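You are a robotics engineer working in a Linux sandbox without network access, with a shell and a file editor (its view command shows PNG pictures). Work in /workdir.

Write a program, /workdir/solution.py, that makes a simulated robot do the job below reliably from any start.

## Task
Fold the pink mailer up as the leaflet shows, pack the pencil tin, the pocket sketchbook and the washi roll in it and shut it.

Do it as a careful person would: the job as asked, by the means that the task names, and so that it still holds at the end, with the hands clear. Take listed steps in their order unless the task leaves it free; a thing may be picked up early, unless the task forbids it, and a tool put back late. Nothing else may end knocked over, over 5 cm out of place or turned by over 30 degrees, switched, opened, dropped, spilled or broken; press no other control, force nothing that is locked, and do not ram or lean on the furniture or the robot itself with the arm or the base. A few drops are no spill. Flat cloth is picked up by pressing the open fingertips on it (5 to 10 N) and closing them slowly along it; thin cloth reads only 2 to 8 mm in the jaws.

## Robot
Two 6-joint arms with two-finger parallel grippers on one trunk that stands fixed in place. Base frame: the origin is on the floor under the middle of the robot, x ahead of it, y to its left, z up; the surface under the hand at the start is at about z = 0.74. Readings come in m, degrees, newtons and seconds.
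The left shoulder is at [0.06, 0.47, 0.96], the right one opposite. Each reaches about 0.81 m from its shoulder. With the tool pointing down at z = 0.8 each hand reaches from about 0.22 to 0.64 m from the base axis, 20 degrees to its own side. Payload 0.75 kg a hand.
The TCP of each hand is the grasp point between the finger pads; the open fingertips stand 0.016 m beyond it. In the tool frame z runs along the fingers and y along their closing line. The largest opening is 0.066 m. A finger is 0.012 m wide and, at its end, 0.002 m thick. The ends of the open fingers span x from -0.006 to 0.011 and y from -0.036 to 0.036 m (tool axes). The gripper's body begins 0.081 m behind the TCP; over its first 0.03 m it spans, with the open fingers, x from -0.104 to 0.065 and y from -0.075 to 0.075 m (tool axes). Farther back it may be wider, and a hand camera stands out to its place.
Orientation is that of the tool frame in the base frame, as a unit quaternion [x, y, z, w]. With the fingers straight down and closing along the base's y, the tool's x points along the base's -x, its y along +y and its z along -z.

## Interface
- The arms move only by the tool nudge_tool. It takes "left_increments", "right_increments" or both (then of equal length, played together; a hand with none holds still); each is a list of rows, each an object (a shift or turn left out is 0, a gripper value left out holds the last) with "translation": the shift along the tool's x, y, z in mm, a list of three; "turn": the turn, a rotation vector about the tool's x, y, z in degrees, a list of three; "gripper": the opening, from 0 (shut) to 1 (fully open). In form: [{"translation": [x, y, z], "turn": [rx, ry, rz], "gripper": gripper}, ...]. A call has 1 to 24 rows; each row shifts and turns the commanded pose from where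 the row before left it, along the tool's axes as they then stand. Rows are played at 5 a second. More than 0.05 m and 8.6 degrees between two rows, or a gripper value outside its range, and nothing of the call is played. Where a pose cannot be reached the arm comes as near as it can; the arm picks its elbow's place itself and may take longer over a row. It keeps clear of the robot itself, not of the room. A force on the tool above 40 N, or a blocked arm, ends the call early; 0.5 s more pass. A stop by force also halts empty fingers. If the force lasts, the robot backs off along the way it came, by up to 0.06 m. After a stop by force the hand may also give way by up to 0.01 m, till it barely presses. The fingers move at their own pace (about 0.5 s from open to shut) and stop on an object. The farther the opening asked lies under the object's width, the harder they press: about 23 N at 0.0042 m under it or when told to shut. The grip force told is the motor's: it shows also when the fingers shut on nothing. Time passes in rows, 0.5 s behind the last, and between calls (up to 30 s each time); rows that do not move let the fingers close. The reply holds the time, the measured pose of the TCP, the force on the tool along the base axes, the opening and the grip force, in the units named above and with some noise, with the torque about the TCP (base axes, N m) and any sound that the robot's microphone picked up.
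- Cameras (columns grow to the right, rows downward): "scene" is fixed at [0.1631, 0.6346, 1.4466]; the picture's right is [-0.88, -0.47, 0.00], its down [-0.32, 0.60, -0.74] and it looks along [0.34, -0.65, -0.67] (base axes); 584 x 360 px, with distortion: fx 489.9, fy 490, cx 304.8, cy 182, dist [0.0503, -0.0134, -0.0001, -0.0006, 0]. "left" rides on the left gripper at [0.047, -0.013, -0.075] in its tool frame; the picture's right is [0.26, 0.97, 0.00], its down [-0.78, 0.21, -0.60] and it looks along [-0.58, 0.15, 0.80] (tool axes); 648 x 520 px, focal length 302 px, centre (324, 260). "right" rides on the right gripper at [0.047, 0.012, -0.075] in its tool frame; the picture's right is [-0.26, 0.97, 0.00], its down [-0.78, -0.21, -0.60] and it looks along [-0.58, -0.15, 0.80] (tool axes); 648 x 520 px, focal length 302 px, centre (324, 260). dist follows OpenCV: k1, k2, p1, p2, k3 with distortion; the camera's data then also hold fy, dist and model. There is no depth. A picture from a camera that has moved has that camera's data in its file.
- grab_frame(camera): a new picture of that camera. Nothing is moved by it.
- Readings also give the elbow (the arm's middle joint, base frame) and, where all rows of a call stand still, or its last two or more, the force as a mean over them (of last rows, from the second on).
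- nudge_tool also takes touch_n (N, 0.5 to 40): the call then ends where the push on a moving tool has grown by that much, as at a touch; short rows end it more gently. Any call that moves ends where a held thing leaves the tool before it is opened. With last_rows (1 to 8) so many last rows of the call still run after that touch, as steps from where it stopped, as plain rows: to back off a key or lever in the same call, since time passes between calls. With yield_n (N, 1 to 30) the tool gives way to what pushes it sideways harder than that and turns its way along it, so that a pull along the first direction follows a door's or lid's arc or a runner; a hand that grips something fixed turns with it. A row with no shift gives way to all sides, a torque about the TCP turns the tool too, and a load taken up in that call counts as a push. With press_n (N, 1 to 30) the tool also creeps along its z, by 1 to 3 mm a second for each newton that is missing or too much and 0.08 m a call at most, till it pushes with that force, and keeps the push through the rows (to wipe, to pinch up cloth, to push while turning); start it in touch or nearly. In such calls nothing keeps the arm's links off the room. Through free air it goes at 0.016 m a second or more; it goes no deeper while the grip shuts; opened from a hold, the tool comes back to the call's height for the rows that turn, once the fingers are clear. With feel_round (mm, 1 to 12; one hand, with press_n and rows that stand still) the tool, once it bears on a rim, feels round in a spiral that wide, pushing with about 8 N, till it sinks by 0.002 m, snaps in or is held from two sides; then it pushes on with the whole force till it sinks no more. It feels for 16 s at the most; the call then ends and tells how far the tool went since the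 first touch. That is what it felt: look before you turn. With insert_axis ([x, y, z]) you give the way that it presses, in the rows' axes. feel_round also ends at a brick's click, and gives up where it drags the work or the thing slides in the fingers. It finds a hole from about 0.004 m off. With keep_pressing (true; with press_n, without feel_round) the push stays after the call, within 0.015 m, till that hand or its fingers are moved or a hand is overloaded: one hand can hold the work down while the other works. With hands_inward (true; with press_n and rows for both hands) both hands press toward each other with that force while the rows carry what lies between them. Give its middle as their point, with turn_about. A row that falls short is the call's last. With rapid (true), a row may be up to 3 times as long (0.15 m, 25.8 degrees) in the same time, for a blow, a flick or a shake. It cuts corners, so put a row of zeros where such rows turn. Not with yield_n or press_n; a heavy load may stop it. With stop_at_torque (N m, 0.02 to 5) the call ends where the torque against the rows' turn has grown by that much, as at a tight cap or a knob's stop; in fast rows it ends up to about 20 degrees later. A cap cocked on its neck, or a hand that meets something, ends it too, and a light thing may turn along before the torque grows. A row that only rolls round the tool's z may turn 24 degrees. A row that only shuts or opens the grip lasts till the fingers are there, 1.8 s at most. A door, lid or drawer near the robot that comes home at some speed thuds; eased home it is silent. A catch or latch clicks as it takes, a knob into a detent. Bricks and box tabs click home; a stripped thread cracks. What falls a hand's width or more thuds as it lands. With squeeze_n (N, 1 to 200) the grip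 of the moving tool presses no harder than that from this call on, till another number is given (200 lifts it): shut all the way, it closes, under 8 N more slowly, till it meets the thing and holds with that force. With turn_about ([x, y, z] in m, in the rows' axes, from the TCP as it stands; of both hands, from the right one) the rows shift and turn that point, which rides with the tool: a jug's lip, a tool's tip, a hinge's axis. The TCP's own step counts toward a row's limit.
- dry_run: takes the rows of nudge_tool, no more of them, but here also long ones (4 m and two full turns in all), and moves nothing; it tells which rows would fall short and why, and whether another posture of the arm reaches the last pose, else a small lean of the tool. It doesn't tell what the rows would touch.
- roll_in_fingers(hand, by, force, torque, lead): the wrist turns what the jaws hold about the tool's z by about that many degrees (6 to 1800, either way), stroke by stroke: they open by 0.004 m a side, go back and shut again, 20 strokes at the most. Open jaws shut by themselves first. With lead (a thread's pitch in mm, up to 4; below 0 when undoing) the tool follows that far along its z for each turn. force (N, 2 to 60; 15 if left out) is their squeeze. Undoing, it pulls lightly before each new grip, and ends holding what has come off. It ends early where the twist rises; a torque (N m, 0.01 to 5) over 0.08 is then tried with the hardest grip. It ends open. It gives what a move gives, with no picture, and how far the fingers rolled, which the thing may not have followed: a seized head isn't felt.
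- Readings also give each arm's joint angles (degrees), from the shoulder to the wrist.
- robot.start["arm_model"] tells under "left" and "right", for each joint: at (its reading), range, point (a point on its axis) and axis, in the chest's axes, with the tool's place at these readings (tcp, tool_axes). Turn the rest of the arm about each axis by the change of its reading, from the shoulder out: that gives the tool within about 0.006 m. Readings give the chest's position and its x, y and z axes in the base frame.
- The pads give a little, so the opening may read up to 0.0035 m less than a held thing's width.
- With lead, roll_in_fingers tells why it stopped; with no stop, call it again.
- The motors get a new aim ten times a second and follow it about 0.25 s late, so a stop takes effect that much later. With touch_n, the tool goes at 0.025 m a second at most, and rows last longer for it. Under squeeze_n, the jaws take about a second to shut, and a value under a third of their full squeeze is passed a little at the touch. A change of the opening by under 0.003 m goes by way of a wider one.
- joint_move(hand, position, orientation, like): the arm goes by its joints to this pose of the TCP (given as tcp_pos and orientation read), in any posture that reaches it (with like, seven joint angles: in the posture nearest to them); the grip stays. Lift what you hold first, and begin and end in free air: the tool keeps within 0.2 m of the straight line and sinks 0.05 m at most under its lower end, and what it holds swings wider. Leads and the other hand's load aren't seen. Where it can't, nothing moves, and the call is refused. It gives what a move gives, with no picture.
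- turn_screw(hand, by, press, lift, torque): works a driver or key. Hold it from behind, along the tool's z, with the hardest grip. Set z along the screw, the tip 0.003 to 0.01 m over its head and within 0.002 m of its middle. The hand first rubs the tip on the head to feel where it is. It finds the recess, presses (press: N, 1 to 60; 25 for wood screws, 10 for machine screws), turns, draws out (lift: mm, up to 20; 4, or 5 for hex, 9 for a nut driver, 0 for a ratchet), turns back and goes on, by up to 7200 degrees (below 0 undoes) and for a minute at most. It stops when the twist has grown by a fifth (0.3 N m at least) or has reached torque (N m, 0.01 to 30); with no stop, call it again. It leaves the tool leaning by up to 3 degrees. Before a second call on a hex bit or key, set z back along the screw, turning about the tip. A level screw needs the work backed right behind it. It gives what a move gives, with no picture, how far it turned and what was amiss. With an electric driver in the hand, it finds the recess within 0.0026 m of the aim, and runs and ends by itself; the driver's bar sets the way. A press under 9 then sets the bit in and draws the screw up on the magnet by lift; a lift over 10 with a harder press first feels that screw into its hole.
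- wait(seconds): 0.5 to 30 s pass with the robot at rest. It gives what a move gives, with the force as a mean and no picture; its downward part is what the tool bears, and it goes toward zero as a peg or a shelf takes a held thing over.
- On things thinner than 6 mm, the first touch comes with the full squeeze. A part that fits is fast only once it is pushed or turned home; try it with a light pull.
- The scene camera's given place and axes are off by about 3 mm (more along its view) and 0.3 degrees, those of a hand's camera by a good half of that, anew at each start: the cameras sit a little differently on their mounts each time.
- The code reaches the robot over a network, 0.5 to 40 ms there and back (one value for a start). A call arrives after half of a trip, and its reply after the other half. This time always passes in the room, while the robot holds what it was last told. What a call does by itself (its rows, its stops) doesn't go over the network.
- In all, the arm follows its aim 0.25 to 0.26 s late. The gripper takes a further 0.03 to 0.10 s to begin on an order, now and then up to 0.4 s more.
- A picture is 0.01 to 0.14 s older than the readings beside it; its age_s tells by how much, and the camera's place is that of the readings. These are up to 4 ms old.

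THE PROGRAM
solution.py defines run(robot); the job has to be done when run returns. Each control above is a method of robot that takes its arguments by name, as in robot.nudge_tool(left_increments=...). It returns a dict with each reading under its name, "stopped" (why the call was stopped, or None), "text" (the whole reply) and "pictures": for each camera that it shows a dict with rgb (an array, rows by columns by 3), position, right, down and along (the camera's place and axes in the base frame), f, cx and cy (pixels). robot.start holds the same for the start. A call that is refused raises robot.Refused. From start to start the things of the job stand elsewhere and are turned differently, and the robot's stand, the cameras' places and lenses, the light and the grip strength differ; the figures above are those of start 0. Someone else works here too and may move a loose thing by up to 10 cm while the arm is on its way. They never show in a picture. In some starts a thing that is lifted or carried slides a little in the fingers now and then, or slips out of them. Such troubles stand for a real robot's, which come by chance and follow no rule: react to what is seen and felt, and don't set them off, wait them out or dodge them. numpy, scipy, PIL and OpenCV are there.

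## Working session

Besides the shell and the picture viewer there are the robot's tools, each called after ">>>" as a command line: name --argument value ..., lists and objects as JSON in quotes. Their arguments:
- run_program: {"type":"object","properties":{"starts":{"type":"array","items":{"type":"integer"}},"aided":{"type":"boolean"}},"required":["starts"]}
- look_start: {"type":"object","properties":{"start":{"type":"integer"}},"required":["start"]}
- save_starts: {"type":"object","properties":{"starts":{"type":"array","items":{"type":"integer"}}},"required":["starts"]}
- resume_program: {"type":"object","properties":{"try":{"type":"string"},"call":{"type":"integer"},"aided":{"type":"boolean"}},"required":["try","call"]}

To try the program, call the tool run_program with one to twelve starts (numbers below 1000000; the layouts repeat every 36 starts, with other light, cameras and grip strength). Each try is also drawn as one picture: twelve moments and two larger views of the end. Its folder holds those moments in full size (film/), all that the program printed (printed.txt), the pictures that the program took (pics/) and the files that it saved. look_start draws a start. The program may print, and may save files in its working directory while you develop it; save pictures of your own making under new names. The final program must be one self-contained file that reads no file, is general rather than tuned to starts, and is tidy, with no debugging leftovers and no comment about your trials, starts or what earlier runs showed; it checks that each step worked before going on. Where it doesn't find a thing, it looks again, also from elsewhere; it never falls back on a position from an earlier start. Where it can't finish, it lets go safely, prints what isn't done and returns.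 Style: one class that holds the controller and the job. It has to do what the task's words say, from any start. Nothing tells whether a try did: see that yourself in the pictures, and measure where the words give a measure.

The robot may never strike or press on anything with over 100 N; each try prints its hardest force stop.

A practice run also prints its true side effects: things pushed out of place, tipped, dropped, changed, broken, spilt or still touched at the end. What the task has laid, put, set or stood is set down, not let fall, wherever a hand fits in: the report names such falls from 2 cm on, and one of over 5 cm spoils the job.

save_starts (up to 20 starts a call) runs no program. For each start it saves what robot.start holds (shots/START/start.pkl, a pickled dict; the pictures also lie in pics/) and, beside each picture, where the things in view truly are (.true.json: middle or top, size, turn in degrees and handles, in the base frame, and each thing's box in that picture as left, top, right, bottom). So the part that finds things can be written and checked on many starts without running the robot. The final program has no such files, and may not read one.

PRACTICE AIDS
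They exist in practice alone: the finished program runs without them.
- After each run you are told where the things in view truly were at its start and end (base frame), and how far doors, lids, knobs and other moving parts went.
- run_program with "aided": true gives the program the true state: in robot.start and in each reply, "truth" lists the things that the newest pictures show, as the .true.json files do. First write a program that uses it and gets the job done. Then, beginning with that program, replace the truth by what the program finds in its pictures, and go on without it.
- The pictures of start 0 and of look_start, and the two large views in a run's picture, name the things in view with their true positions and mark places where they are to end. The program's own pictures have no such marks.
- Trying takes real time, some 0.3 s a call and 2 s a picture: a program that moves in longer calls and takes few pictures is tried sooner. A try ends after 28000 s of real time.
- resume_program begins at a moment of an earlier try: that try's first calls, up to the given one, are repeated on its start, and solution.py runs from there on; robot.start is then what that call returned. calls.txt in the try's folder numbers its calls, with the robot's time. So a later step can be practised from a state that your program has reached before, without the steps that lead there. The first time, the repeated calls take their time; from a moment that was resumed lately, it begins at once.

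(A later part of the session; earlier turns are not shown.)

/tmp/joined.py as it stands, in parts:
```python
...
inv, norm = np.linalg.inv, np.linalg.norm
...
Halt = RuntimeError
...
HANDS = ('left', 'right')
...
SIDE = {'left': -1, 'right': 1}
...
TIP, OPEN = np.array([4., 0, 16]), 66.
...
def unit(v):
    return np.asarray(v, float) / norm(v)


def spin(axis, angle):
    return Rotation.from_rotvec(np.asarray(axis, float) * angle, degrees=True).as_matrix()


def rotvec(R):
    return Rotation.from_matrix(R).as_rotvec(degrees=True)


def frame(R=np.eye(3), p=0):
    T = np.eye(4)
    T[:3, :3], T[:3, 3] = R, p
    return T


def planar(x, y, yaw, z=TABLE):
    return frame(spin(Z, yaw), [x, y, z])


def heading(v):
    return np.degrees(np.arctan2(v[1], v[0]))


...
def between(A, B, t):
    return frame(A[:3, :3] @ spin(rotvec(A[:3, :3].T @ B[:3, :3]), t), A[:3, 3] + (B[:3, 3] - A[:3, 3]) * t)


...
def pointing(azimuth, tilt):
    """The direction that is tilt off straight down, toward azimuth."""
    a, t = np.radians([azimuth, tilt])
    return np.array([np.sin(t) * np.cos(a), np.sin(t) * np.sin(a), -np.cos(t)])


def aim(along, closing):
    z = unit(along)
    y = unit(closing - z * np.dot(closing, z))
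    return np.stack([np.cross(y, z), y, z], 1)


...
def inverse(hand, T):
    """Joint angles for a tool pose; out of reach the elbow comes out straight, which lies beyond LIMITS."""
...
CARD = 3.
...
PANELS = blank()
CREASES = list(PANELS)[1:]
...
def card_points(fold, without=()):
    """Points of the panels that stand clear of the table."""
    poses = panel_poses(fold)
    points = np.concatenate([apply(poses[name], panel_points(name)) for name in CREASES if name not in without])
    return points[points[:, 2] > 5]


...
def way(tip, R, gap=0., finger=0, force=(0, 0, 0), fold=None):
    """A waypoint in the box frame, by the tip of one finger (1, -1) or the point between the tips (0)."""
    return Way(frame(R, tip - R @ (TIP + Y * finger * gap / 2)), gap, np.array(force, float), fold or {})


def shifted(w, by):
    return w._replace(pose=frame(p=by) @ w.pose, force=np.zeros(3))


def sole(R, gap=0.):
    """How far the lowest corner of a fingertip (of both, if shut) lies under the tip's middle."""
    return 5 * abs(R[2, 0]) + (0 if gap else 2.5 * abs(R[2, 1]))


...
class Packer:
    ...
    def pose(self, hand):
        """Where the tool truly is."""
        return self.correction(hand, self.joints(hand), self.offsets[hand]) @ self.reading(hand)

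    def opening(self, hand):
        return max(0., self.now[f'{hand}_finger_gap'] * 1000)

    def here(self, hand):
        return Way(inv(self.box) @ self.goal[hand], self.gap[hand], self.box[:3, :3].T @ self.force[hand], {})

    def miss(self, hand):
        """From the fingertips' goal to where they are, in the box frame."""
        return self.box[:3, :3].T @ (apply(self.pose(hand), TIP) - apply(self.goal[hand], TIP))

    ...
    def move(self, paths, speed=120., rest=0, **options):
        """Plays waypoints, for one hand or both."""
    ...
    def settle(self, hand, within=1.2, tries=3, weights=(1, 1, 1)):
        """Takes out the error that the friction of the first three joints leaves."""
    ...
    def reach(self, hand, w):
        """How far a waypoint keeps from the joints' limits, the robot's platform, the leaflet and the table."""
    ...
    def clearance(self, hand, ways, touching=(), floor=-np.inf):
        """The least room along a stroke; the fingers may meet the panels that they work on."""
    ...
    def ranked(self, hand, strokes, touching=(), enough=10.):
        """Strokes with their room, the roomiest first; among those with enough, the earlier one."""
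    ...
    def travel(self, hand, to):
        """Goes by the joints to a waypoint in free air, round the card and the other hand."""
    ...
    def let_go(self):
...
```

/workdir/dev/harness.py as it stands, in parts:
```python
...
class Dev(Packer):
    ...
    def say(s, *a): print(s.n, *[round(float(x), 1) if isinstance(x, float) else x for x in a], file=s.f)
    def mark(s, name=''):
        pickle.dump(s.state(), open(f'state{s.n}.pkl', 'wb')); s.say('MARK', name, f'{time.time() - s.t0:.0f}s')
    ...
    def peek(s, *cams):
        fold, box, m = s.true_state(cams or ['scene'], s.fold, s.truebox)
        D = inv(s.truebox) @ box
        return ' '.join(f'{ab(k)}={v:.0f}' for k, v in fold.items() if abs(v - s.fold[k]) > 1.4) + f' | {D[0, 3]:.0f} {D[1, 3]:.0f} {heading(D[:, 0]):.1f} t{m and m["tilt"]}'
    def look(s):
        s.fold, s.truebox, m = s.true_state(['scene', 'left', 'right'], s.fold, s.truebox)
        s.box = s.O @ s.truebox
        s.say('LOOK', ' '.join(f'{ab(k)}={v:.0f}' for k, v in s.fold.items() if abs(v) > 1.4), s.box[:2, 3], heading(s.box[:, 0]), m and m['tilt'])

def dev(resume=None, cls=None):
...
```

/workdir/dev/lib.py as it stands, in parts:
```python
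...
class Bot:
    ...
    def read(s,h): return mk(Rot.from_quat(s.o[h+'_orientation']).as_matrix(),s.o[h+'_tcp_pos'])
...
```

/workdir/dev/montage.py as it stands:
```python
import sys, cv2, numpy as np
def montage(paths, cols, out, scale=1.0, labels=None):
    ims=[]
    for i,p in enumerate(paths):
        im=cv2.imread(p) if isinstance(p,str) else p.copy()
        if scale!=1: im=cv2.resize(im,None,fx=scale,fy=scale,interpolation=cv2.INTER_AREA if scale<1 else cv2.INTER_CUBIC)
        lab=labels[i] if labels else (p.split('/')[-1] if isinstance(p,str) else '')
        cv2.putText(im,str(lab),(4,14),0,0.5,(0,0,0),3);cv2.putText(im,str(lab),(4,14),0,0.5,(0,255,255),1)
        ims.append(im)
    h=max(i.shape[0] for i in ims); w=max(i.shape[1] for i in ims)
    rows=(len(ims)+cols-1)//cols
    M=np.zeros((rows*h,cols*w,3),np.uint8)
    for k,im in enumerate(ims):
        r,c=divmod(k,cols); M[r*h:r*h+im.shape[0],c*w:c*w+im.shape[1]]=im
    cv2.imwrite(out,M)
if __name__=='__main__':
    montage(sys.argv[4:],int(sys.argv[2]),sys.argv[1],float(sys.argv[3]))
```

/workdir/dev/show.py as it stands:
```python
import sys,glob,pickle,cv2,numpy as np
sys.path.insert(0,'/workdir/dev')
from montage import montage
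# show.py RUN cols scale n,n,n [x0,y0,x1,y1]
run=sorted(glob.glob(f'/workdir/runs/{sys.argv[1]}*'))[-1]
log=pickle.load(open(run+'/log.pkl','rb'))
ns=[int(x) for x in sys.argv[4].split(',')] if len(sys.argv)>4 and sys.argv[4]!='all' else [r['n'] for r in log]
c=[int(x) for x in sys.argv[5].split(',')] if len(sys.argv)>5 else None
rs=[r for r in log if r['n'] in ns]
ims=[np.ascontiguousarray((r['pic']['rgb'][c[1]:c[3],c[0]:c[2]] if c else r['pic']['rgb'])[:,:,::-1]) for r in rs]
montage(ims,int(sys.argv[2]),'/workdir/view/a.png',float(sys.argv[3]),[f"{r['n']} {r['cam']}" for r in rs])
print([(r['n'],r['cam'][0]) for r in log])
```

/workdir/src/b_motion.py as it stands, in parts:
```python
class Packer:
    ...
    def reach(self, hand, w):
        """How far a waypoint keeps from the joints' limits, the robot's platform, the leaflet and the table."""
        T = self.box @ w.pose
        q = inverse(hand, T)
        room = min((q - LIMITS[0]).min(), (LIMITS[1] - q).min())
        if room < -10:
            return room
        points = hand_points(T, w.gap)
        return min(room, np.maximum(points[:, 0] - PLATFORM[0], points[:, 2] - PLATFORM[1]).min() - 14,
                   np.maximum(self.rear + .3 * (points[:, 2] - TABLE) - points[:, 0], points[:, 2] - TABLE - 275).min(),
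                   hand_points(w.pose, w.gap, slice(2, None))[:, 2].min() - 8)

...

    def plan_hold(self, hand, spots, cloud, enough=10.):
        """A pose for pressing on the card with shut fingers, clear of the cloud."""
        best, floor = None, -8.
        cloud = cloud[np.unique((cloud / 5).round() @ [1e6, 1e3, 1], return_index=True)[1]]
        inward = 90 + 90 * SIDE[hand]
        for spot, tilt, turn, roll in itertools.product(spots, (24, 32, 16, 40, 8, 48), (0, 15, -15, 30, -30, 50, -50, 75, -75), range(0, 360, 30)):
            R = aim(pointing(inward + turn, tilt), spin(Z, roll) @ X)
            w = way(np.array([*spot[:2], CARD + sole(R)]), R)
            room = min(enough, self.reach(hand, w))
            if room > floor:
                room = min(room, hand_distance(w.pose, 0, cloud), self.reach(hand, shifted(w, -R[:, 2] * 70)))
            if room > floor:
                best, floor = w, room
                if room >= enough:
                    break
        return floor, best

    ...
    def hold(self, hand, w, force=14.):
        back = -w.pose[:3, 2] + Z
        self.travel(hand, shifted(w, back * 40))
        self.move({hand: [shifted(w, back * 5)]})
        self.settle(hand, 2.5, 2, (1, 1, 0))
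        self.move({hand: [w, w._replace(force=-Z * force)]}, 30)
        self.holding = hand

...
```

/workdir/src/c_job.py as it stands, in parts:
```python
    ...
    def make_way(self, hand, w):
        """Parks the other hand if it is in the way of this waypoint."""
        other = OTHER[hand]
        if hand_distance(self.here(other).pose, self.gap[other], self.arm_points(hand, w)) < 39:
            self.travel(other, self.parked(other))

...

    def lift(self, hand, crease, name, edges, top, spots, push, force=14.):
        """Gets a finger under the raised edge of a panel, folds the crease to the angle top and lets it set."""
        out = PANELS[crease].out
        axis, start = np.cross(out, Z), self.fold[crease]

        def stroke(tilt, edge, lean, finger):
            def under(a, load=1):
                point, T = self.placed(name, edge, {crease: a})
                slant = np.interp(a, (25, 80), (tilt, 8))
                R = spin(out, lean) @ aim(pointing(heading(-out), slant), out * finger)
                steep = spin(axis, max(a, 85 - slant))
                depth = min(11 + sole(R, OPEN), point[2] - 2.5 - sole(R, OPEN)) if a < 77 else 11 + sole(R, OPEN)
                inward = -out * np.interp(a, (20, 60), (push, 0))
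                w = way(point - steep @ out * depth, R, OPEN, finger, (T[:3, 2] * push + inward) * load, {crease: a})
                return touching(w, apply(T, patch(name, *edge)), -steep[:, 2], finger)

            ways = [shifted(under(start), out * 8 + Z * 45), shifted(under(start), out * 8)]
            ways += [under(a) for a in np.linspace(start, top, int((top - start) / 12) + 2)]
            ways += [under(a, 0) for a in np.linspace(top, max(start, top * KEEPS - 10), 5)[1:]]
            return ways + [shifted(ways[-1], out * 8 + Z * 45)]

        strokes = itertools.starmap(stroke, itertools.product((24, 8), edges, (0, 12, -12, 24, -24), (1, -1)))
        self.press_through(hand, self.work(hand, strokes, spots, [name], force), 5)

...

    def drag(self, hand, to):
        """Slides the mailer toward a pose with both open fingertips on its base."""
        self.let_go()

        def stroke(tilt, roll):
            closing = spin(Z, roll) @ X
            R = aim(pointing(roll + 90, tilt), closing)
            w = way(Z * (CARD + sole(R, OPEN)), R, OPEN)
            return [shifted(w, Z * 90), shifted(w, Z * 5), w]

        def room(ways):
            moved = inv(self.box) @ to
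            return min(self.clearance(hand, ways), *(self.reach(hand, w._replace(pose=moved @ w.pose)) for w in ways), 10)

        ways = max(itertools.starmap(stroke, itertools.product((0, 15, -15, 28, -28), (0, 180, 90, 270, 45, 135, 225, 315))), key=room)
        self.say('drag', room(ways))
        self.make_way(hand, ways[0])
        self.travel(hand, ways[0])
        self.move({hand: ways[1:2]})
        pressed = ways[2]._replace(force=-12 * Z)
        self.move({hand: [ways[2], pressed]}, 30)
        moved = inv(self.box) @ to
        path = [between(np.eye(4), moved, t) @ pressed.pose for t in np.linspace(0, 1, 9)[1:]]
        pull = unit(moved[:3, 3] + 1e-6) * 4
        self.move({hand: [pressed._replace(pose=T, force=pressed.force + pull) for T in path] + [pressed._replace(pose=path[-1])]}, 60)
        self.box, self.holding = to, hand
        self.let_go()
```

View /workdir/view/a.png

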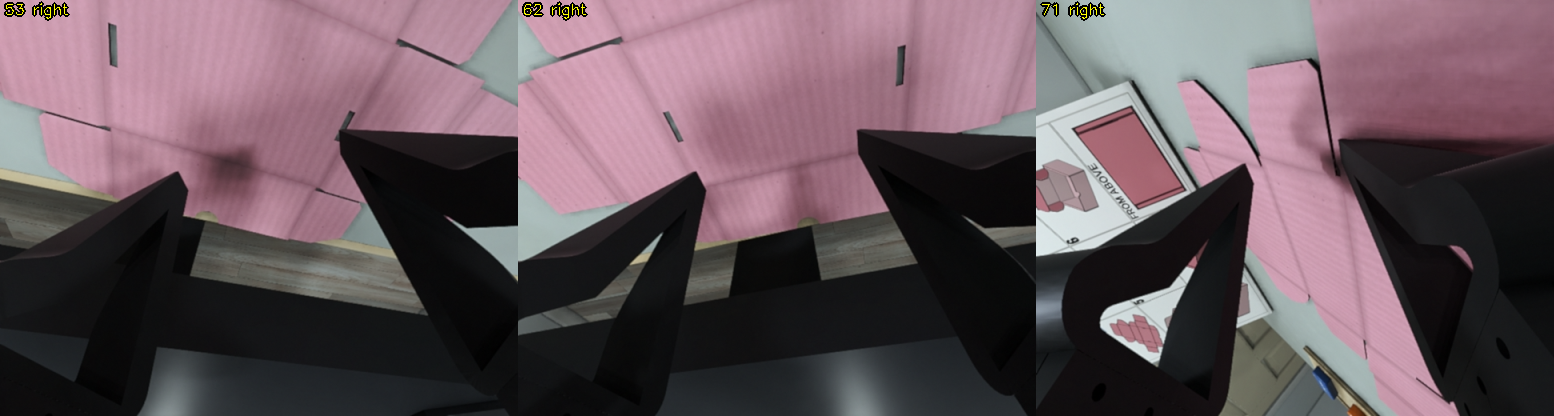

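```bash
cd /workdir; python - <<'E'
s=open('src/c_job.py').read()
a=s.index('    def drag(')
s=s[:a]+'''    def drag(self, hand, to):
        """Slides the mailer toward a pose with both open fingertips on the end of its base, where it turns most easily."""
        self.let_go()
        moved = inv(self.box) @ to

        def stroke(tilt, finger):
            R = aim(pointing(90 + 90 * SIDE[hand], tilt), Y * finger)
            w = way(np.array([79. * SIDE[hand], 0, CARD + sole(R, OPEN)]), R, OPEN)
            return [shifted(w, Z * 90), shifted(w, Z * 5), w]

        def room(ways):
            return min(self.clearance(hand, ways), *(self.reach(hand, w._replace(pose=moved @ w.pose)) for w in ways), 10)

        ways = max(itertools.starmap(stroke, itertools.product((0, 15, 28, 40), (1, -1))), key=room)
        self.say('drag', room(ways))
        self.make_way(hand, ways[0])
        self.travel(hand, ways[0])
        self.move({hand: ways[1:2]})
        pressed = ways[2]._replace(force=-9 * Z)
        self.move({hand: [ways[2], pressed]}, 30)
        path = [between(np.eye(4), moved, t) @ pressed.pose for t in np.linspace(0, 1, 9)]
        self.move({hand: [pressed._replace(pose=B, force=pressed.force + 3 * unit((B - A)[:3, 3] + 1e-6)) for A, B in zip(path, path[1:])]}, 50)
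        self.say('dragged', self.miss(hand))
        self.box, self.holding = to, hand
        self.let_go()
'''
open('src/c_job.py','w').write(s)
E
cat > solution.py <<'E'
import sys; sys.path.insert(0,'/workdir/dev')
from harness import *
def pinch(s,hand,crease,name,edge,top,N,D,tilt0=2.2,lean=0,margin=4):
    out=PANELS[crease].out; axis=np.cross(out,Z); span=OPEN-margin
    P=np.array([*edge,CARD])-out*span
    def stroke(finger):
        R=spin(out,lean)@aim(pointing(heading(-out),tilt0),out*finger)
        p=P+Z*sole(R,OPEN)
        w=way(p,R,OPEN,-finger)
        ways=[shifted(w,Z*45),shifted(w,Z*6),w,w._replace(force=-D*Z)]
        ways+=[way(p,spin(axis,a)@R,span,-finger,-D*Z)._replace(gap=40.) for a in (0,.8,4,10,top)]
        return ways
    rated=s.ranked(hand,[stroke(1),stroke(-1)],name)
    room,ways=rated[0]; s.say('PINCH',name,N,D,'room',room)
    s.travel(hand,ways[0]); s.move({hand:ways[1:2]}); s.settle(hand,1.2,3,(1,1,0))
    s.move({hand:ways[2:4]},30,rest=1); s.say('landed',s.miss(hand),rotvec(s.box[:3,:3].T@s.pose(hand)[:3,:3]@ways[3].pose[:3,:3].T),s.peek(hand))
    s.move({hand:ways[4:5]},30,rest=5,squeeze_n=N); s.say('closed',s.opening(hand),s.now[hand+'_grasp_force'],s.miss(hand),s.peek(hand))
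    for w in ways[5:]:
        s.move({hand:[w]},30); s.say('  ',s.opening(hand),s.now[hand+'_grasp_force'],s.miss(hand),s.peek(hand))
    s.move({hand:[ways[7],ways[7]._replace(gap=OPEN),ways[7]._replace(gap=OPEN,force=np.zeros(3))]},30,rest=2,squeeze_n=200)
    s.move({hand:[shifted(s.here(hand),Z*60)]})
    s.look()
@dev(('023_start29',43))
def run(s):
    s.drag('right',planar(335,-120,-60)); s.look(); s.mark()
    s.drag('right',planar(335,-90,-90)); s.look(); s.mark()
    pinch(s,'right','back wall',['right back ear','right lid wing','back wall','lid'],(96,111.2),45,8,20); s.mark()
    if s.fold['back wall']<5: pinch(s,'right','right lid wing',['right lid wing'],(125.8,174),30,8,20,lean=-20)
E
```

```text
(no output)
```

>>> resume_program --try "023_start29" --call 43 --aided true

```text
start 29: the program ran to its end; ended at 114 s after 39 calls; force stops 0; side effects: none; picture: runs/037_start29/film.png
truly, at the start (base frame, m): pink mailer middle [0.366, -0.065, 0.741], turned -102.0 degrees; pencil tin middle [0.52, 0.273, 0.754], turned -90.0 degrees; pink mailer inside top [0.37, -0.066, 0.743], turned -102.0 degrees; pocket sketchbook middle [0.367, 0.285, 0.754], turned -11.0 degrees; washi roll middle [0.445, 0.279, 0.754], turned -95.0 degrees; pink mailer front wall middle [0.286, -0.048, 0.741], turned to 0.0 degrees (shut 90.0, open 0.0); pink mailer back wall middle [0.448, -0.083, 0.741], turned to -0.0 degrees (shut 90.0, open 0.0); pink mailer right outer wall middle [0.342, -0.178, 0.741], turned to -0.0 degrees (shut 90.0, open 0.0); pink mailer right front ear middle [0.265, -0.148, 0.741], turned to -0.0 degrees (shut 90.0, open 0.0); order board middle [0.445, 0.279, 0.745], turned -95.0 degrees; pink mailer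 left front ear middle [0.308, 0.052, 0.741], turned to -0.0 degrees (shut 90.0, open 0.0); pink mailer left outer wall middle [0.39, 0.047, 0.741], turned to -0.0 degrees (shut 90.0, open 0.0); pink mailer right back ear middle [0.425, -0.182, 0.741], turned to 0.0 degrees (shut 90.0, open 0.0); pink mailer right wall top middle [0.335, -0.212, 0.741], turned to -0.0 degrees (shut 90.0, open 0.0); pink mailer left back ear middle [0.468, 0.018, 0.741], turned to 0.0 degrees (shut 90.0, open 0.0); pink mailer left wall top middle [0.398, 0.081, 0.741], turned to -0.0 degrees (shut 90.0, open 0.0)
truly, at the end (base frame, m): pink mailer middle [0.36, -0.089, 0.742], turned -93.0 degrees; pink mailer inside top [0.364, -0.09, 0.743], turned -93.0 degrees; pocket sketchbook middle [0.367, 0.285, 0.754], turned -11.0 degrees; washi roll middle [0.445, 0.279, 0.754], turned -95.0 degrees; pink mailer right back ear middle [0.436, -0.196, 0.742], turned to 0.0 degrees (shut 90.0, open 0.0); pink mailer right lid wing middle [0.519, -0.193, 0.742], turned to 0.2 degrees (shut 90.0, open 0.0); pink mailer right outer wall middle [0.354, -0.204, 0.742], turned to 0.0 degrees (shut 90.0, open 0.0); pink mailer back wall middle [0.443, -0.094, 0.742], turned to -0.0 degrees (shut 90.0, open 0.0); pink mailer right wall top middle [0.352, -0.239, 0.742], turned to 0.1 degrees (shut 90.0, open 0.0); pink mailer lid middle [0.524, -0.098, 0.742], turned to 0.0 degrees (shut 90.0, open 0.0); pink mailer right inner wall middle [0.35, -0.273, 0.742], turned to 0.0 degrees (shut 90.0, open 0.0); pink mailer right front ear middle [0.273, -0.188, 0.742], turned to 0.1 degrees (shut 90.0, open 0.0); pink mailer tuck flap middle [0.602, -0.102, 0.742], turned to 0.0 degrees (shut 90.0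, open 0.0); pink mailer front wall middle [0.277, -0.085, 0.742], turned to 0.6 degrees (shut 90.0, open 0.0); pink mailer left back ear middle [0.447, 0.009, 0.742], turned to 0.0 degrees (shut 90.0, open 0.0); pink mailer left lid wing middle [0.529, -0.003, 0.742], turned to 0.0 degrees (shut 90.0, open 0.0)
truly, parts that move: pink mailer front wall turns from 90 (shut) to 0 (open) degrees: 0 at the start, 0 to 1 on the way, 0.6 at the end; pink mailer back wall turns from 90 (shut) to 0 (open) degrees: -0 at the start, -0 to 8.8 on the way, -0 at the end; pink mailer right outer wall turns from 90 (shut) to 0 (open) degrees: -0 at the start, -0 to 0.1 on the way, 0 at the end; pink mailer right front ear turns from 90 (shut) to 0 (open) degrees: -0 at the start, -0 to 0.1 on the way, 0.1 at the end; pink mailer left front ear turns from 90 (shut) to 0 (open) degrees: -0 at the start, -0 to -0 on the way, 0 at the end; pink mailer left outer wall turns from 90 (shut) to 0 (open) degrees: -0 at the start, -0 to -0 on the way, -0 at the end; pink mailer right back ear turns from 90 (shut) to 0 (open) degrees: 0 at the start, 0 to 6.2 on the way, 0 at the end; pink mailer right wall top turns from 90 (shut) to 0 (open) degrees: -0 at the start, -0 to 0.2 on the way, 0.1 at the end
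```

```bash
cd /workdir; ./o | grep -v travel
```

```text
43 drag 10
47 dragged [ 1.5 -0. 0.8]
52 LOOK [371.1 -88.7] -90.6 0
52 MARK 9s
52 drag 10
56 dragged [-0.1 -2.4 0.3]
61 LOOK [344.5 -87.8] -94.0 0
61 MARK 17s
61 PINCH ['right back ear', 'right lid wing', 'back wall', 'lid'] 8 20 room 10.0
64 force right [-2.7 -1.4 29.9]
65 landed [1.7 0.4 0.8] [-0.1 0.2 -0.3] | 0 0 -0.2 t0
67 closed 62.8 8.0 [1.6 1.9 0.6] | -0 1 -0.3 t0
69 62.9 8.5 [1.6 1.9 0.6] | -0 1 -0.3 t0
71 62.9 8.0 [2. 1.6 0.9] BW=4 RBE=2 | -0 2 -0.7 t0
73 62.7 8.2 [2.4 1.4 0.7] BW=9 RBE=6 | -0 2 -0.7 t0
74 NOTE right hand out of reach, approached as far as the arm can: row 22 (row 22: joint 6 at its end (1 is at the shoulder); short by 0.003 m and 1.0 degrees)
76 40.5 0.1 [ 5.5 0.5 -10.5] | 1 4 -0.5 t0
82 LOOK [361.3 -84.2] -92.6 0
82 MARK 37s
82 Traceback (most recent call last):
 File "/workdir/dev/harness.py", line 77, in run
 try: f(d)
 File "solution.py", line 28, in run
 if s.fold['back wall']<5: pinch(s,'right','right lid wing',['right lid wing'],(125.8,174),30,8,20,lean=-20)
 File "solution.py", line 14, in pinch
 room,ways=rated[0]; s.say('PINCH',name,N,D,'room',room)
IndexError: list index out of range

82 MARK end 37s
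```

```bash
cd /workdir; python - <<'E'
s=open('src/b_motion.py').read()
s=s.replace('''                return room
        for w in ways:
            fold =''','''                return room
        if np.abs(np.diff([inverse(hand, self.box @ w.pose) for w in ways], axis=0)).max(initial=0) > 100:
            return -np.inf
        for w in ways:
            fold =''')
open('src/b_motion.py','w').write(s)
s=open('src/c_job.py').read()
s=s.replace("force=-9 * Z","force=-20 * Z").replace("pressed.force + 3 *","pressed.force + 5 *")
open('src/c_job.py','w').write(s)
E
cat > solution.py <<'E'
import sys; sys.path.insert(0,'/workdir/dev')
from harness import *
def pinch(s,hand,crease,name,edge,top,Ns,D,tilt0=2.2,leans=(0,),margin=4):
    out=PANELS[crease].out; axis=np.cross(out,Z); span=OPEN-margin
    P=np.array([*edge,CARD])-out*span
    def stroke(lean,finger):
        R=spin(out,lean)@aim(pointing(heading(-out),tilt0),out*finger)
        p=P+Z*sole(R,OPEN)
        w=way(p,R,OPEN,-finger)
        ways=[shifted(w,Z*45),shifted(w,Z*6),w,w._replace(force=-D*Z)]
        ways+=[way(p,spin(axis,a)@R,span,-finger,-D*Z)._replace(gap=40.) for a in (0,.8,*range(4,top+1,4))]
        return ways
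    rated=s.ranked(hand,[stroke(l,f) for l in leans for f in(1,-1)],name)
    if not rated: s.say('no room',name); return
    room,ways=rated[0]; s.say('PINCH',name[0],Ns,D,'room',room,ways[0].pose[:3,2])
    s.make_way(hand,ways[2])
    s.travel(hand,ways[0]); s.move({hand:ways[1:2]}); s.settle(hand,1.2,3,(1,1,0))
    s.move({hand:ways[2:4]},30,rest=1); s.say('landed',s.miss(hand))
    o=[]
    for N in Ns:
        s.move({hand:ways[4:5]},30,rest=5,squeeze_n=N); o.append((round(s.opening(hand),1),s.now[hand+'_grasp_force']))
    s.say('closed',o,s.miss(hand)); o=[]
    for w in ways[5:]:
        s.move({hand:[w]},30); o.append(round(s.opening(hand),1))
        if o[-1]<42: break
    s.say(o,s.miss(hand),s.peek(hand))
    s.move({hand:[w._replace(gap=OPEN),w._replace(gap=OPEN,force=np.zeros(3))]},30,rest=2,squeeze_n=200)
    s.move({hand:[shifted(s.here(hand),Z*60)]})
    s.look()
@dev(('023_start29',43))
def run(s):
    s.drag('right',planar(335,-120,-60)); s.look(); s.mark()
    s.drag('right',planar(335,-90,-90)); s.look(); s.mark()
    pinch(s,'right','right inner wall',['right inner wall'],(214,28),8,(8,12,16,20,24),20)
    L=(0,10,-10,20,-20,30,-30,40,-40)
    for N,x in((8,96),(12,96),(12,92)):
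        if s.fold['back wall']<3: pinch(s,'right','back wall',['right back ear','right lid wing','back wall','lid'],(x,111.2),44,(N,),22)
    pinch(s,'right','right inner wall',['right inner wall'],(214,28),44,(10,),20,leans=L)
    pinch(s,'left','left inner wall',['left inner wall'],(-214,-28),44,(8,),20,leans=L)
    pinch(s,'right','front wall',['front wall'],(40,-114.3),48,(10,),20,leans=L)
E
```

```text
(no output)
```

>>> resume_program --try "023_start29" --call 43 --aided true

```text
start 29: the program ran to its end; ended at 206 s after 128 calls; force stops 0; side effects: none; picture: runs/038_start29/film.png
truly, at the start (base frame, m): pink mailer middle [0.366, -0.065, 0.741], turned -102.0 degrees; pencil tin middle [0.52, 0.273, 0.754], turned -90.0 degrees; pink mailer inside top [0.37, -0.066, 0.743], turned -102.0 degrees; pocket sketchbook middle [0.367, 0.285, 0.754], turned -11.0 degrees; washi roll middle [0.445, 0.279, 0.754], turned -95.0 degrees; pink mailer front wall middle [0.286, -0.048, 0.741], turned to 0.0 degrees (shut 90.0, open 0.0); pink mailer back wall middle [0.448, -0.083, 0.741], turned to -0.0 degrees (shut 90.0, open 0.0); pink mailer right outer wall middle [0.342, -0.178, 0.741], turned to -0.0 degrees (shut 90.0, open 0.0); pink mailer right front ear middle [0.265, -0.148, 0.741], turned to -0.0 degrees (shut 90.0, open 0.0); order board middle [0.445, 0.279, 0.745], turned -95.0 degrees; pink mailer left front ear middle [0.308, 0.052, 0.741], turned to -0.0 degrees (shut 90.0, open 0.0); pink mailer left outer wall middle [0.39, 0.047, 0.741], turned to -0.0 degrees (shut 90.0, open 0.0); pink mailer right back ear middle [0.425, -0.182, 0.741], turned to 0.0 degrees (shut 90.0, open 0.0); pink mailer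 right wall top middle [0.335, -0.212, 0.741], turned to -0.0 degrees (shut 90.0, open 0.0); pink mailer left back ear middle [0.468, 0.018, 0.741], turned to 0.0 degrees (shut 90.0, open 0.0); pink mailer left wall top middle [0.398, 0.081, 0.741], turned to -0.0 degrees (shut 90.0, open 0.0)
truly, at the end (base frame, m): pink mailer middle [0.331, -0.096, 0.742], turned -93.0 degrees; pencil tin middle [0.52, 0.273, 0.754], turned -90.0 degrees; pocket sketchbook middle [0.367, 0.285, 0.754], turned -11.0 degrees; washi roll middle [0.445, 0.279, 0.754], turned -95.0 degrees; pink mailer right inner wall middle [0.322, -0.278, 0.751], turned to 18.4 degrees (shut 90.0, open 0.0); pink mailer left inner wall middle [0.341, 0.086, 0.75], turned to 15.7 degrees (shut 90.0, open 0.0); pink mailer right wall top middle [0.323, -0.246, 0.742], turned to -0.2 degrees (shut 90.0, open 0.0); pink mailer left wall top middle [0.339, 0.053, 0.742], turned to -0.4 degrees (shut 90.0, open 0.0); pink mailer right outer wall middle [0.325, -0.211, 0.742], turned to 0.0 degrees (shut 90.0, open 0.0); pink mailer left outer wall middle [0.337, 0.019, 0.742], turned to 0.0 degrees (shut 90.0, open 0.0); pink mailer right back ear middle [0.406, -0.203, 0.748], turned to 0.6 degrees (shut 90.0, open 0.0); pink mailer right front ear middle [0.244, -0.194, 0.743], turned to 1.0 degrees (shut 90.0, open 0.0); pink mailer left back ear middle [0.417, 0.002, 0.748], turned to 0.0 degrees (shut 90.0, open 0.0); pink mailer right lid wing middle [0.488, -0.2, 0.765], turned to 0.0 degrees (shut 90.0, open 0.0); pink mailer back wall middle [0.414, -0.101, 0.748], turned to 12.7 degrees (shut 90.0, open 0.0); pink mailer front wall middle [0.249, -0.092, 0.742], turned to 0.2 degrees (shut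 90.0, open 0.0)
truly, parts that move: pink mailer front wall turns from 90 (shut) to 0 (open) degrees: 0 at the start, 0 to 1 on the way, 0.2 at the end; pink mailer back wall turns from 90 (shut) to 0 (open) degrees: -0 at the start, -0 to 42.2 on the way, 12.7 at the end; pink mailer right outer wall turns from 90 (shut) to 0 (open) degrees: -0 at the start, -0.2 to 1.2 on the way, 0 at the end; pink mailer right front ear turns from 90 (shut) to 0 (open) degrees: -0 at the start, -0 to 1.1 on the way, 1 at the end; pink mailer left front ear turns from 90 (shut) to 0 (open) degrees: -0 at the start, -0 to 0.1 on the way, 0.1 at the end; pink mailer left outer wall turns from 90 (shut) to 0 (open) degrees: -0 at the start, -0.2 to 0.3 on the way, 0 at the end; pink mailer right back ear turns from 90 (shut) to 0 (open) degrees: 0 at the start, 0 to 9.9 on the way, 0.6 at the end; pink mailer right wall top turns from 90 (shut) to 0 (open) degrees: -0 at the start, -0.7 to 1.6 on the way, -0.2 at the end
```

```bash
cd /workdir; ./o | grep -v -e travel -e force
```

```text
43 drag 10
47 dragged [-1.9 -5.1 0.8]
52 LOOK [359.9 -91.9] -84.7 0
52 MARK 10s
52 drag 10
56 dragged [ 1.3 -2. 0.5]
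61 LOOK [335.9 -90.4] -90.2 0
61 MARK 18s
61 PINCH right inner wall (8, 12, 16, 20, 24) 20 room 10.0 [-0. -0. -1.]
68 landed [0.8 0.1 0.9]
73 closed [(60.2, 5.3), (59.3, 9.4), (58.9, 16.0), (58.9, 19.2), (58.9, 19.3)] [4.9 0.7 0.5]
77 [58.8, 58.8, 58.5] [4.6 0.4 0.4] RIW=8 | 2 1 -0.1 t0
82 LOOK [336.9 -88.2] -90.2 0
82 PINCH right back ear (8,) 22 room 10.0 [ 0. -0. -1.]
86 landed [ 1.5 -0.1 0.8]
87 closed [(63.0, 9.5)] [1.9 1.8 0.6]
95 [63.0, 62.9, 62.8, 62.4, 62.7, 55.2, 39.5] [ 2.6 -9.6 -3.6] | 1 2 -1.0 t0
100 LOOK [335.6 -89.5] -91.3 0
100 PINCH right back ear (12,) 22 room 10.0 [ 0. -0. -1.]
106 landed [-0.8 0.7 0.8]
107 closed [(63.2, 9.7)] [-0.5 2.4 0.9]
120 [63.2, 62.8, 62.7, 62.7, 62.2, 62.2, 57.2, 55.9, 56.1, 56.1, 56.1, 55.8] [ 4.2 2.2 -0.7] BW=42 RBE=4 | 1 0 -1.7 t1
125 LOOK BW=13 [332. -91.8] -93.1 0
125 PINCH right inner wall (10,) 20 room 10.0 [-0. -0. -1.]
128 landed [0.9 0.2 0.7]
129 closed [(62.2, 9.1)] [3.3 0.3 0.5]
142 [62.1, 61.8, 61.9, 61.8, 61.2, 61.3, 61.0, 61.1, 60.6, 60.5, 60.2, 60.0] [2.2 0.3 0.4] RIW=45 | 2 1 0.1 t0
147 LOOK BW=12 RIW=18 [333.3 -91.6] -92.6 0
147 PINCH left inner wall (8,) 20 room 9.2 [ 0. 0.3 -0.9]
152 landed [-0.8 -1. -0.7]
153 closed [(60.1, 4.9)] [-0.5 -1.5 -0.6]
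166 [59.9, 59.6, 59.7, 59.4, 59.4, 59.3, 59.2, 58.9, 58.8, 58.7, 58.6, 58.5] [ 1. -0.8 -1.4] LIW=43 | -1 -1 -0.2 t0
171 LOOK BW=13 LIW=16 RIW=18 [332.7 -91. ] -92.8 0
171 no room ['front wall']
171 MARK end 120s
```

```bash
cd /workdir; python - <<'E'
s=open('src/c_job.py').read()
a=s.index('    def pinch(');b=s.index('    def lift(')
new='''    def nip(self, grips, path, force):
        """Presses one fingertip on a flat panel and squeezes its edge with the other, then carries that grip along a path."""
        self.let_go()

        def stroke(lean, grip, finger):
            name, edge = grip
            out = PANELS[name].out
            R = spin(out, lean) @ aim(pointing(heading(-out), 2.2), out * finger)
            foot = np.array([*edge, CARD + sole(R, OPEN)]) - out * (OPEN - 4)
            down, shut = way(foot, R, OPEN, -finger, -20 * Z), way(foot, R, OPEN - 4, -finger, -20 * Z)
            eased = way(foot, spin(np.cross(out, Z), .8) @ R, OPEN - 4, -finger, -20 * Z)
            carried = [eased._replace(pose=T @ eased.pose, fold={name: a}) for T, a in path(foot, np.cross(out, Z))]
            return [shifted(down, Z * 45), shifted(down, Z * 6), shifted(down, 0), down, shut, eased, *carried, shifted(carried[-1], Z * 60)]

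        strokes = list(itertools.starmap(stroke, itertools.product((0, 10, -10, 20, -20, 30, -30, 40, -40), grips, (1, -1))))
        options = [(*rated, hand) for hand in HANDS for rated in self.ranked(hand, strokes, CREASES[:0] + [n for n, _ in grips])[:1]]
        if not options:
            raise Halt(f'the {grips[0][0]} is out of reach')
        room, ways, hand = max(options, key=lambda option: option[0] - np.degrees(np.arccos(-option[1][0].pose[2, 2])) / 8)
        self.say('nip', hand, room, ways[0].pose[:3, 2] * 100)
        for w in ways[3:-1:2]:
            self.make_way(hand, w)
        self.travel(hand, ways[0])
        self.move({hand: ways[1:2]})
        self.settle(hand, 1.2, 3, (1, 1, 0))
        self.move({hand: ways[2:4]}, 30, rest=1)
        self.move({hand: [ways[4]._replace(gap=40)]}, rest=5, squeeze_n=force)
        self.move({hand: [ways[5]._replace(gap=40)]})
        self.say('closed', self.opening(hand), self.miss(hand))
        self.move({hand: [w._replace(gap=40) for w in ways[6:-1]]}, 50)
        self.say('carried', self.opening(hand), self.miss(hand), self.peek(hand))
        held = self.opening(hand) > 50
        self.move({hand: [ways[-2]._replace(gap=OPEN), shifted(ways[-2], 0)._replace(gap=OPEN)]}, rest=2, squeeze_n=200)
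        self.move({hand: [ways[-1]._replace(gap=OPEN)]})
        return held

    def start(self, name, edges, top):
        """Turns a flat panel up till it keeps a little of the fold."""
        def path(foot, axis):
            return [(frame(spin(axis, a), foot - spin(axis, a) @ foot), a) for a in top * np.array([.25, .5, .75, 1, .8, .55])]

        return self.nip([(name, edge) for edge in edges], path, 12)

    def turn(self, to):
        """Slides the flat blank by an ear toward a pose."""
        moved = inv(self.box) @ to
        path = [(between(np.eye(4), moved, t), 0) for t in np.linspace(0, 1, 7)[1:]]
        if self.nip([(f'{side} {end} ear', (127.1 * s, y)) for side, s in SIDE.items() for end, y in (('back', 77), ('front', -77))],
                    lambda foot, axis: path, 16):
            self.box = to

'''.replace('CREASES[:0] + ','')
s=s[:a]+new+s[b:]
a=s.index('    def drag(')
s=s[:a]+'''    def slide(self, hand, by):
        """Slides the mailer over the table with a fingertip on its base."""
        self.let_go()
        by = self.box[:3, :3].T @ [*by, 0]
        room, w = self.plan_hold(hand, [(0, 0), (15 * SIDE[hand], -10), (35 * SIDE[hand], -10)], card_points(self.fold), by=by)
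        if w is None:
            raise Halt('no room to slide the mailer')
        self.make_way(hand, w)
        self.make_way(hand, shifted(w, by))
        self.hold(hand, w, 10)
        self.move({hand: [shifted(w, by * t)._replace(force=-10 * Z + 3.5 * unit(by)) for t in (.05, 1)]}, 50)
        self.say('slid', self.miss(hand))
        moved = frame(p=(by + self.miss(hand)) * [1, 1, 0])
        self.box = self.box @ moved
        self.let_go()
'''
open('src/c_job.py','w').write(s)
s=open('src/b_motion.py').read()
s=s.replace("def plan_hold(self, hand, spots, cloud, enough=10.):","def plan_hold(self, hand, spots, cloud, enough=10., by=0):")
s=s.replace("room = min(enough, self.reach(hand, w))\n","room = min(enough, self.reach(hand, w))\n            if room > floor and norm(by):\n                room = min(room, self.reach(hand, shifted(w, by)))\n")
open('src/b_motion.py','w').write(s)
E
cat > solution.py <<'E'
import sys; sys.path.insert(0,'/workdir/dev')
from harness import *
@dev(('023_start29',43))
def run(s):
    s.turn(planar(335,-130,-50)); s.look()
    s.turn(planar(340,-115,-90)); s.look(); s.mark()
    s.start('right inner wall',[(214,28),(214,-28)],40); s.look()
    s.start('left inner wall',[(-214,28),(-214,-28)],40); s.look()
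    s.start('right lid wing',[(125.8,174)],40); s.look(); s.mark()
    spots=[(-20,0),(-40,0),(-20,20),(-40,-15),(-60,0)]
    s.lift('right','back wall','right lid wing',[(108,194.7)],108,spots,1.5)
    s.look();s.mark()
    assert s.fold['back wall']>40
    s.lift('right','back wall','right lid wing',[(103,196.5)],150,[(-138,30),(-140,15)],1.,20)
    s.look();s.mark()
    s.slide('left',np.array([365,-90])-s.box[:2,3]); s.look()
    s.start('front wall',[(40,-114.3),(-40,-114.3)],40); s.look(); s.mark()
E
```

```text
(no output)
```

>>> resume_program --try "023_start29" --call 43 --aided true

```text
start 29: the program ran to its end; ended at 302 s after 133 calls; force stops 0; side effects: none; picture: runs/039_start29/film.png
truly, at the start (base frame, m): pink mailer middle [0.366, -0.065, 0.741], turned -102.0 degrees; pencil tin middle [0.52, 0.273, 0.754], turned -90.0 degrees; pink mailer inside top [0.37, -0.066, 0.743], turned -102.0 degrees; pocket sketchbook middle [0.367, 0.285, 0.754], turned -11.0 degrees; washi roll middle [0.445, 0.279, 0.754], turned -95.0 degrees; pink mailer front wall middle [0.286, -0.048, 0.741], turned to 0.0 degrees (shut 90.0, open 0.0); pink mailer back wall middle [0.448, -0.083, 0.741], turned to -0.0 degrees (shut 90.0, open 0.0); pink mailer right outer wall middle [0.342, -0.178, 0.741], turned to -0.0 degrees (shut 90.0, open 0.0); pink mailer right front ear middle [0.265, -0.148, 0.741], turned to -0.0 degrees (shut 90.0, open 0.0); order board middle [0.445, 0.279, 0.745], turned -95.0 degrees; pink mailer left front ear middle [0.308, 0.052, 0.741], turned to -0.0 degrees (shut 90.0, open 0.0); pink mailer left outer wall middle [0.39, 0.047, 0.741], turned to -0.0 degrees (shut 90.0, open 0.0); pink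 mailer right back ear middle [0.425, -0.182, 0.741], turned to 0.0 degrees (shut 90.0, open 0.0); pink mailer right wall top middle [0.335, -0.212, 0.741], turned to -0.0 degrees (shut 90.0, open 0.0); pink mailer left back ear middle [0.468, 0.018, 0.741], turned to 0.0 degrees (shut 90.0, open 0.0); pink mailer left wall top middle [0.398, 0.081, 0.741], turned to -0.0 degrees (shut 90.0, open 0.0)
truly, at the end (base frame, m): pink mailer middle [0.355, -0.098, 0.741], turned -89.0 degrees; pencil tin middle [0.52, 0.273, 0.754], turned -90.0 degrees; pink mailer inside top [0.359, -0.098, 0.743], turned -89.0 degrees; pocket sketchbook middle [0.367, 0.285, 0.754], turned -11.0 degrees; washi roll middle [0.445, 0.279, 0.754], turned -95.0 degrees; pink mailer front wall middle [0.272, -0.1, 0.742], turned to 0.2 degrees (shut 90.0, open 0.0); pink mailer left front ear middle [0.271, 0.003, 0.742], turned to 0.7 degrees (shut 90.0, open 0.0); pink mailer right lid wing middle [0.421, -0.19, 0.854], turned to 18.1 degrees (shut 90.0, open 0.0); pink mailer tuck flap middle [0.437, -0.096, 0.93], turned to 0.3 degrees (shut 90.0, open 0.0); pink mailer left outer wall middle [0.352, 0.017, 0.742], turned to 0.1 degrees (shut 90.0, open 0.0); pink mailer lid middle [0.426, -0.096, 0.853], turned to 3.6 degrees (shut 90.0, open 0.0); pink mailer left wall top middle [0.351, 0.052, 0.742], turned to 0.7 degrees (shut 90.0, open 0.0); pink mailer back wall middle [0.413, -0.096, 0.773], turned to 78.3 degrees (shut 90.0, open 0.0); pink mailer left back ear middle [0.41, 0.006, 0.771], turned to -1.2 degrees (shut 90.0, open 0.0); pink mailer left lid wing middle [0.424, -0.001, 0.853], turned to 0.1 degrees (shut 90.0, open 0.0); pink mailer right front ear middle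 [0.276, -0.202, 0.742], turned to 0.3 degrees (shut 90.0, open 0.0)
truly, parts that move: pink mailer front wall turns from 90 (shut) to 0 (open) degrees: 0 at the start, 0 to 1 on the way, 0.2 at the end; pink mailer back wall turns from 90 (shut) to 0 (open) degrees: -0 at the start, -0.1 to 95.5 on the way, 78.3 at the end; pink mailer right outer wall turns from 90 (shut) to 0 (open) degrees: -0 at the start, -0.2 to 0.1 on the way, 0 at the end; pink mailer right front ear turns from 90 (shut) to 0 (open) degrees: -0 at the start, -0 to 0.3 on the way, 0.3 at the end; pink mailer left front ear turns from 90 (shut) to 0 (open) degrees: -0 at the start, -0 to 0.7 on the way, 0.7 at the end; pink mailer left outer wall turns from 90 (shut) to 0 (open) degrees: -0 at the start, -0.2 to 0.4 on the way, 0.1 at the end; pink mailer right back ear turns from 90 (shut) to 0 (open) degrees: 0 at the start, -1.2 to 1.3 on the way, -1.2 at the end; pink mailer right wall top turns from 90 (shut) to 0 (open) degrees: -0 at the start, -0.7 to -0 on the way, -0.2 at the end
```

```bash
cd /workdir; ./o | grep -v -e travel -e force
```

```text
43 nip right 10.0 [ -3.8 -0. -99.9]
50 closed 60.7 [3. 1. 0.6]
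52 carried 59.7 [3.6 1.2 0.2] | 58 -20 39.6 t0
57 LOOK [ 335.5 -110.9] -60.6 0
57 nip right 10.0 [ -3.8 -0. -99.9]
63 closed 59.0 [5.4 1.6 0.4]
65 carried 41.2 [-4.6 1.1 1. ] | -7 3 -26.5 t0
70 LOOK [335.6 -99.5] -87.1 0
70 MARK 59s
70 nip right 10.0 [ -3.8 -0. -99.9]
76 closed 58.8 [5.8 0.1 0.8]
78 carried 58.7 [ 5.3 -0. 0.4] RIW=23 | 3 1 0.1 t0
83 LOOK RIW=15 [337.5 -99.2] -87.0 0
83 nip left 10.0 [ 3.8 64.2 -76.5]
91 closed 59.5 [-0.6 -1.7 -1.4]
93 carried 57.3 [-0.3 -1.7 -1.2] LIW=23 | -1 1 0.2 t0
98 LOOK LIW=10 RIW=15 [338.7 -99.7] -86.6 0
98 nip right 8.1 [ -3.8 34.2 -93.9]
106 closed 62.2 [1.8 0.8 1.1]
108 carried 51.6 [ 6.2 0.7 -0.8] RLW=23 | 2 0 -0.3 t0
113 LOOK LIW=10 RLW=17 RIW=14 [339.6 -98.7] -85.8 0
113 MARK 141s
113 plan right -0.5
118 tool [-20.6 -13.9 -96.9]
122 pressed [-0.1 0.4 2.5] [-2.5 1.8 -0. ] BW=96 L=7 RLW=38 | -0 -4 -2.9 t0
126 LOOK BW=50 LIW=10 RLW=18 RIW=14 [336. -98.6] -88.7 0
126 MARK 247s
128 plan right 8.8
134 tool [-39. -28.5 -87.6]
140 pressed [-0.2 1.7 1. ] [-1.8 -0. -1.9] L=15 LBE=-7 RLW=34 | 0 -0 -0.1 t0
144 LOOK BW=81 L=4 LIW=10 RLW=18 RIW=14 [335.7 -98.8] -88.8 0
144 MARK 309s
154 slid [ 0.9 -7.4 -1. ]
159 LOOK BW=80 L=4 LIW=10 RLW=18 RIW=14 [356.6 -94.5] -88.4 0
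159 nip left 2.9 [ 50. 3.8 -86.5]
169 closed 59.3 [-3.6 -3.4 -0.2]
171 carried 39.3 [-6.3 3.9 -3.8] BW=79 | -3 -5 0.3 t0
176 LOOK BW=78 L=4 LIW=10 RLW=18 RIW=14 [356. -92.8] -88.6 0
176 MARK 383s
176 MARK end 383s
```

```bash
cd /workdir; ls runs | tail -3; grep -e travel -e force runs/039_start29/out.txt | tr '\n' ';' | cut -c1-1500; python dev/show.py 039 3 0.8 111,122,124,140,157,171
```

```text
037_start29
038_start29
039_start29
43 travel right 35 14 9;57 travel right 35 14 2;70 travel right 27 14 27;74 force right [ 1.4  0.6 31.2];75 force right [-6.1 -7.7 29. ];76 force right [-4.  -6.7 28.1];83 travel left 36 14 11;98 travel left 33 14 10;99 travel right 34 14 6;113 travel left 8 7 15;117 travel right 28 14 16;128 travel left 8 6 22;133 travel right 27 14 3;146 travel left 18 14 35;159 travel left 17 14 28;
[(52, 'r'), (55, 's'), (56, 'l'), (57, 'r'), (65, 'r'), (68, 's'), (69, 'l'), (70, 'r'), (78, 'r'), (81, 's'), (82, 'l'), (83, 'r'), (93, 'l'), (96, 's'), (97, 'l'), (98, 'r'), (108, 'r'), (111, 's'), (112, 'l'), (113, 'r'), (122, 'r'), (124, 's'), (125, 'l'), (126, 'r'), (140, 'r'), (142, 's'), (143, 'l'), (144, 'r'), (157, 's'), (158, 'l'), (159, 'r'), (171, 'l'), (174, 's'), (175, 'l'), (176, 'r')]
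```

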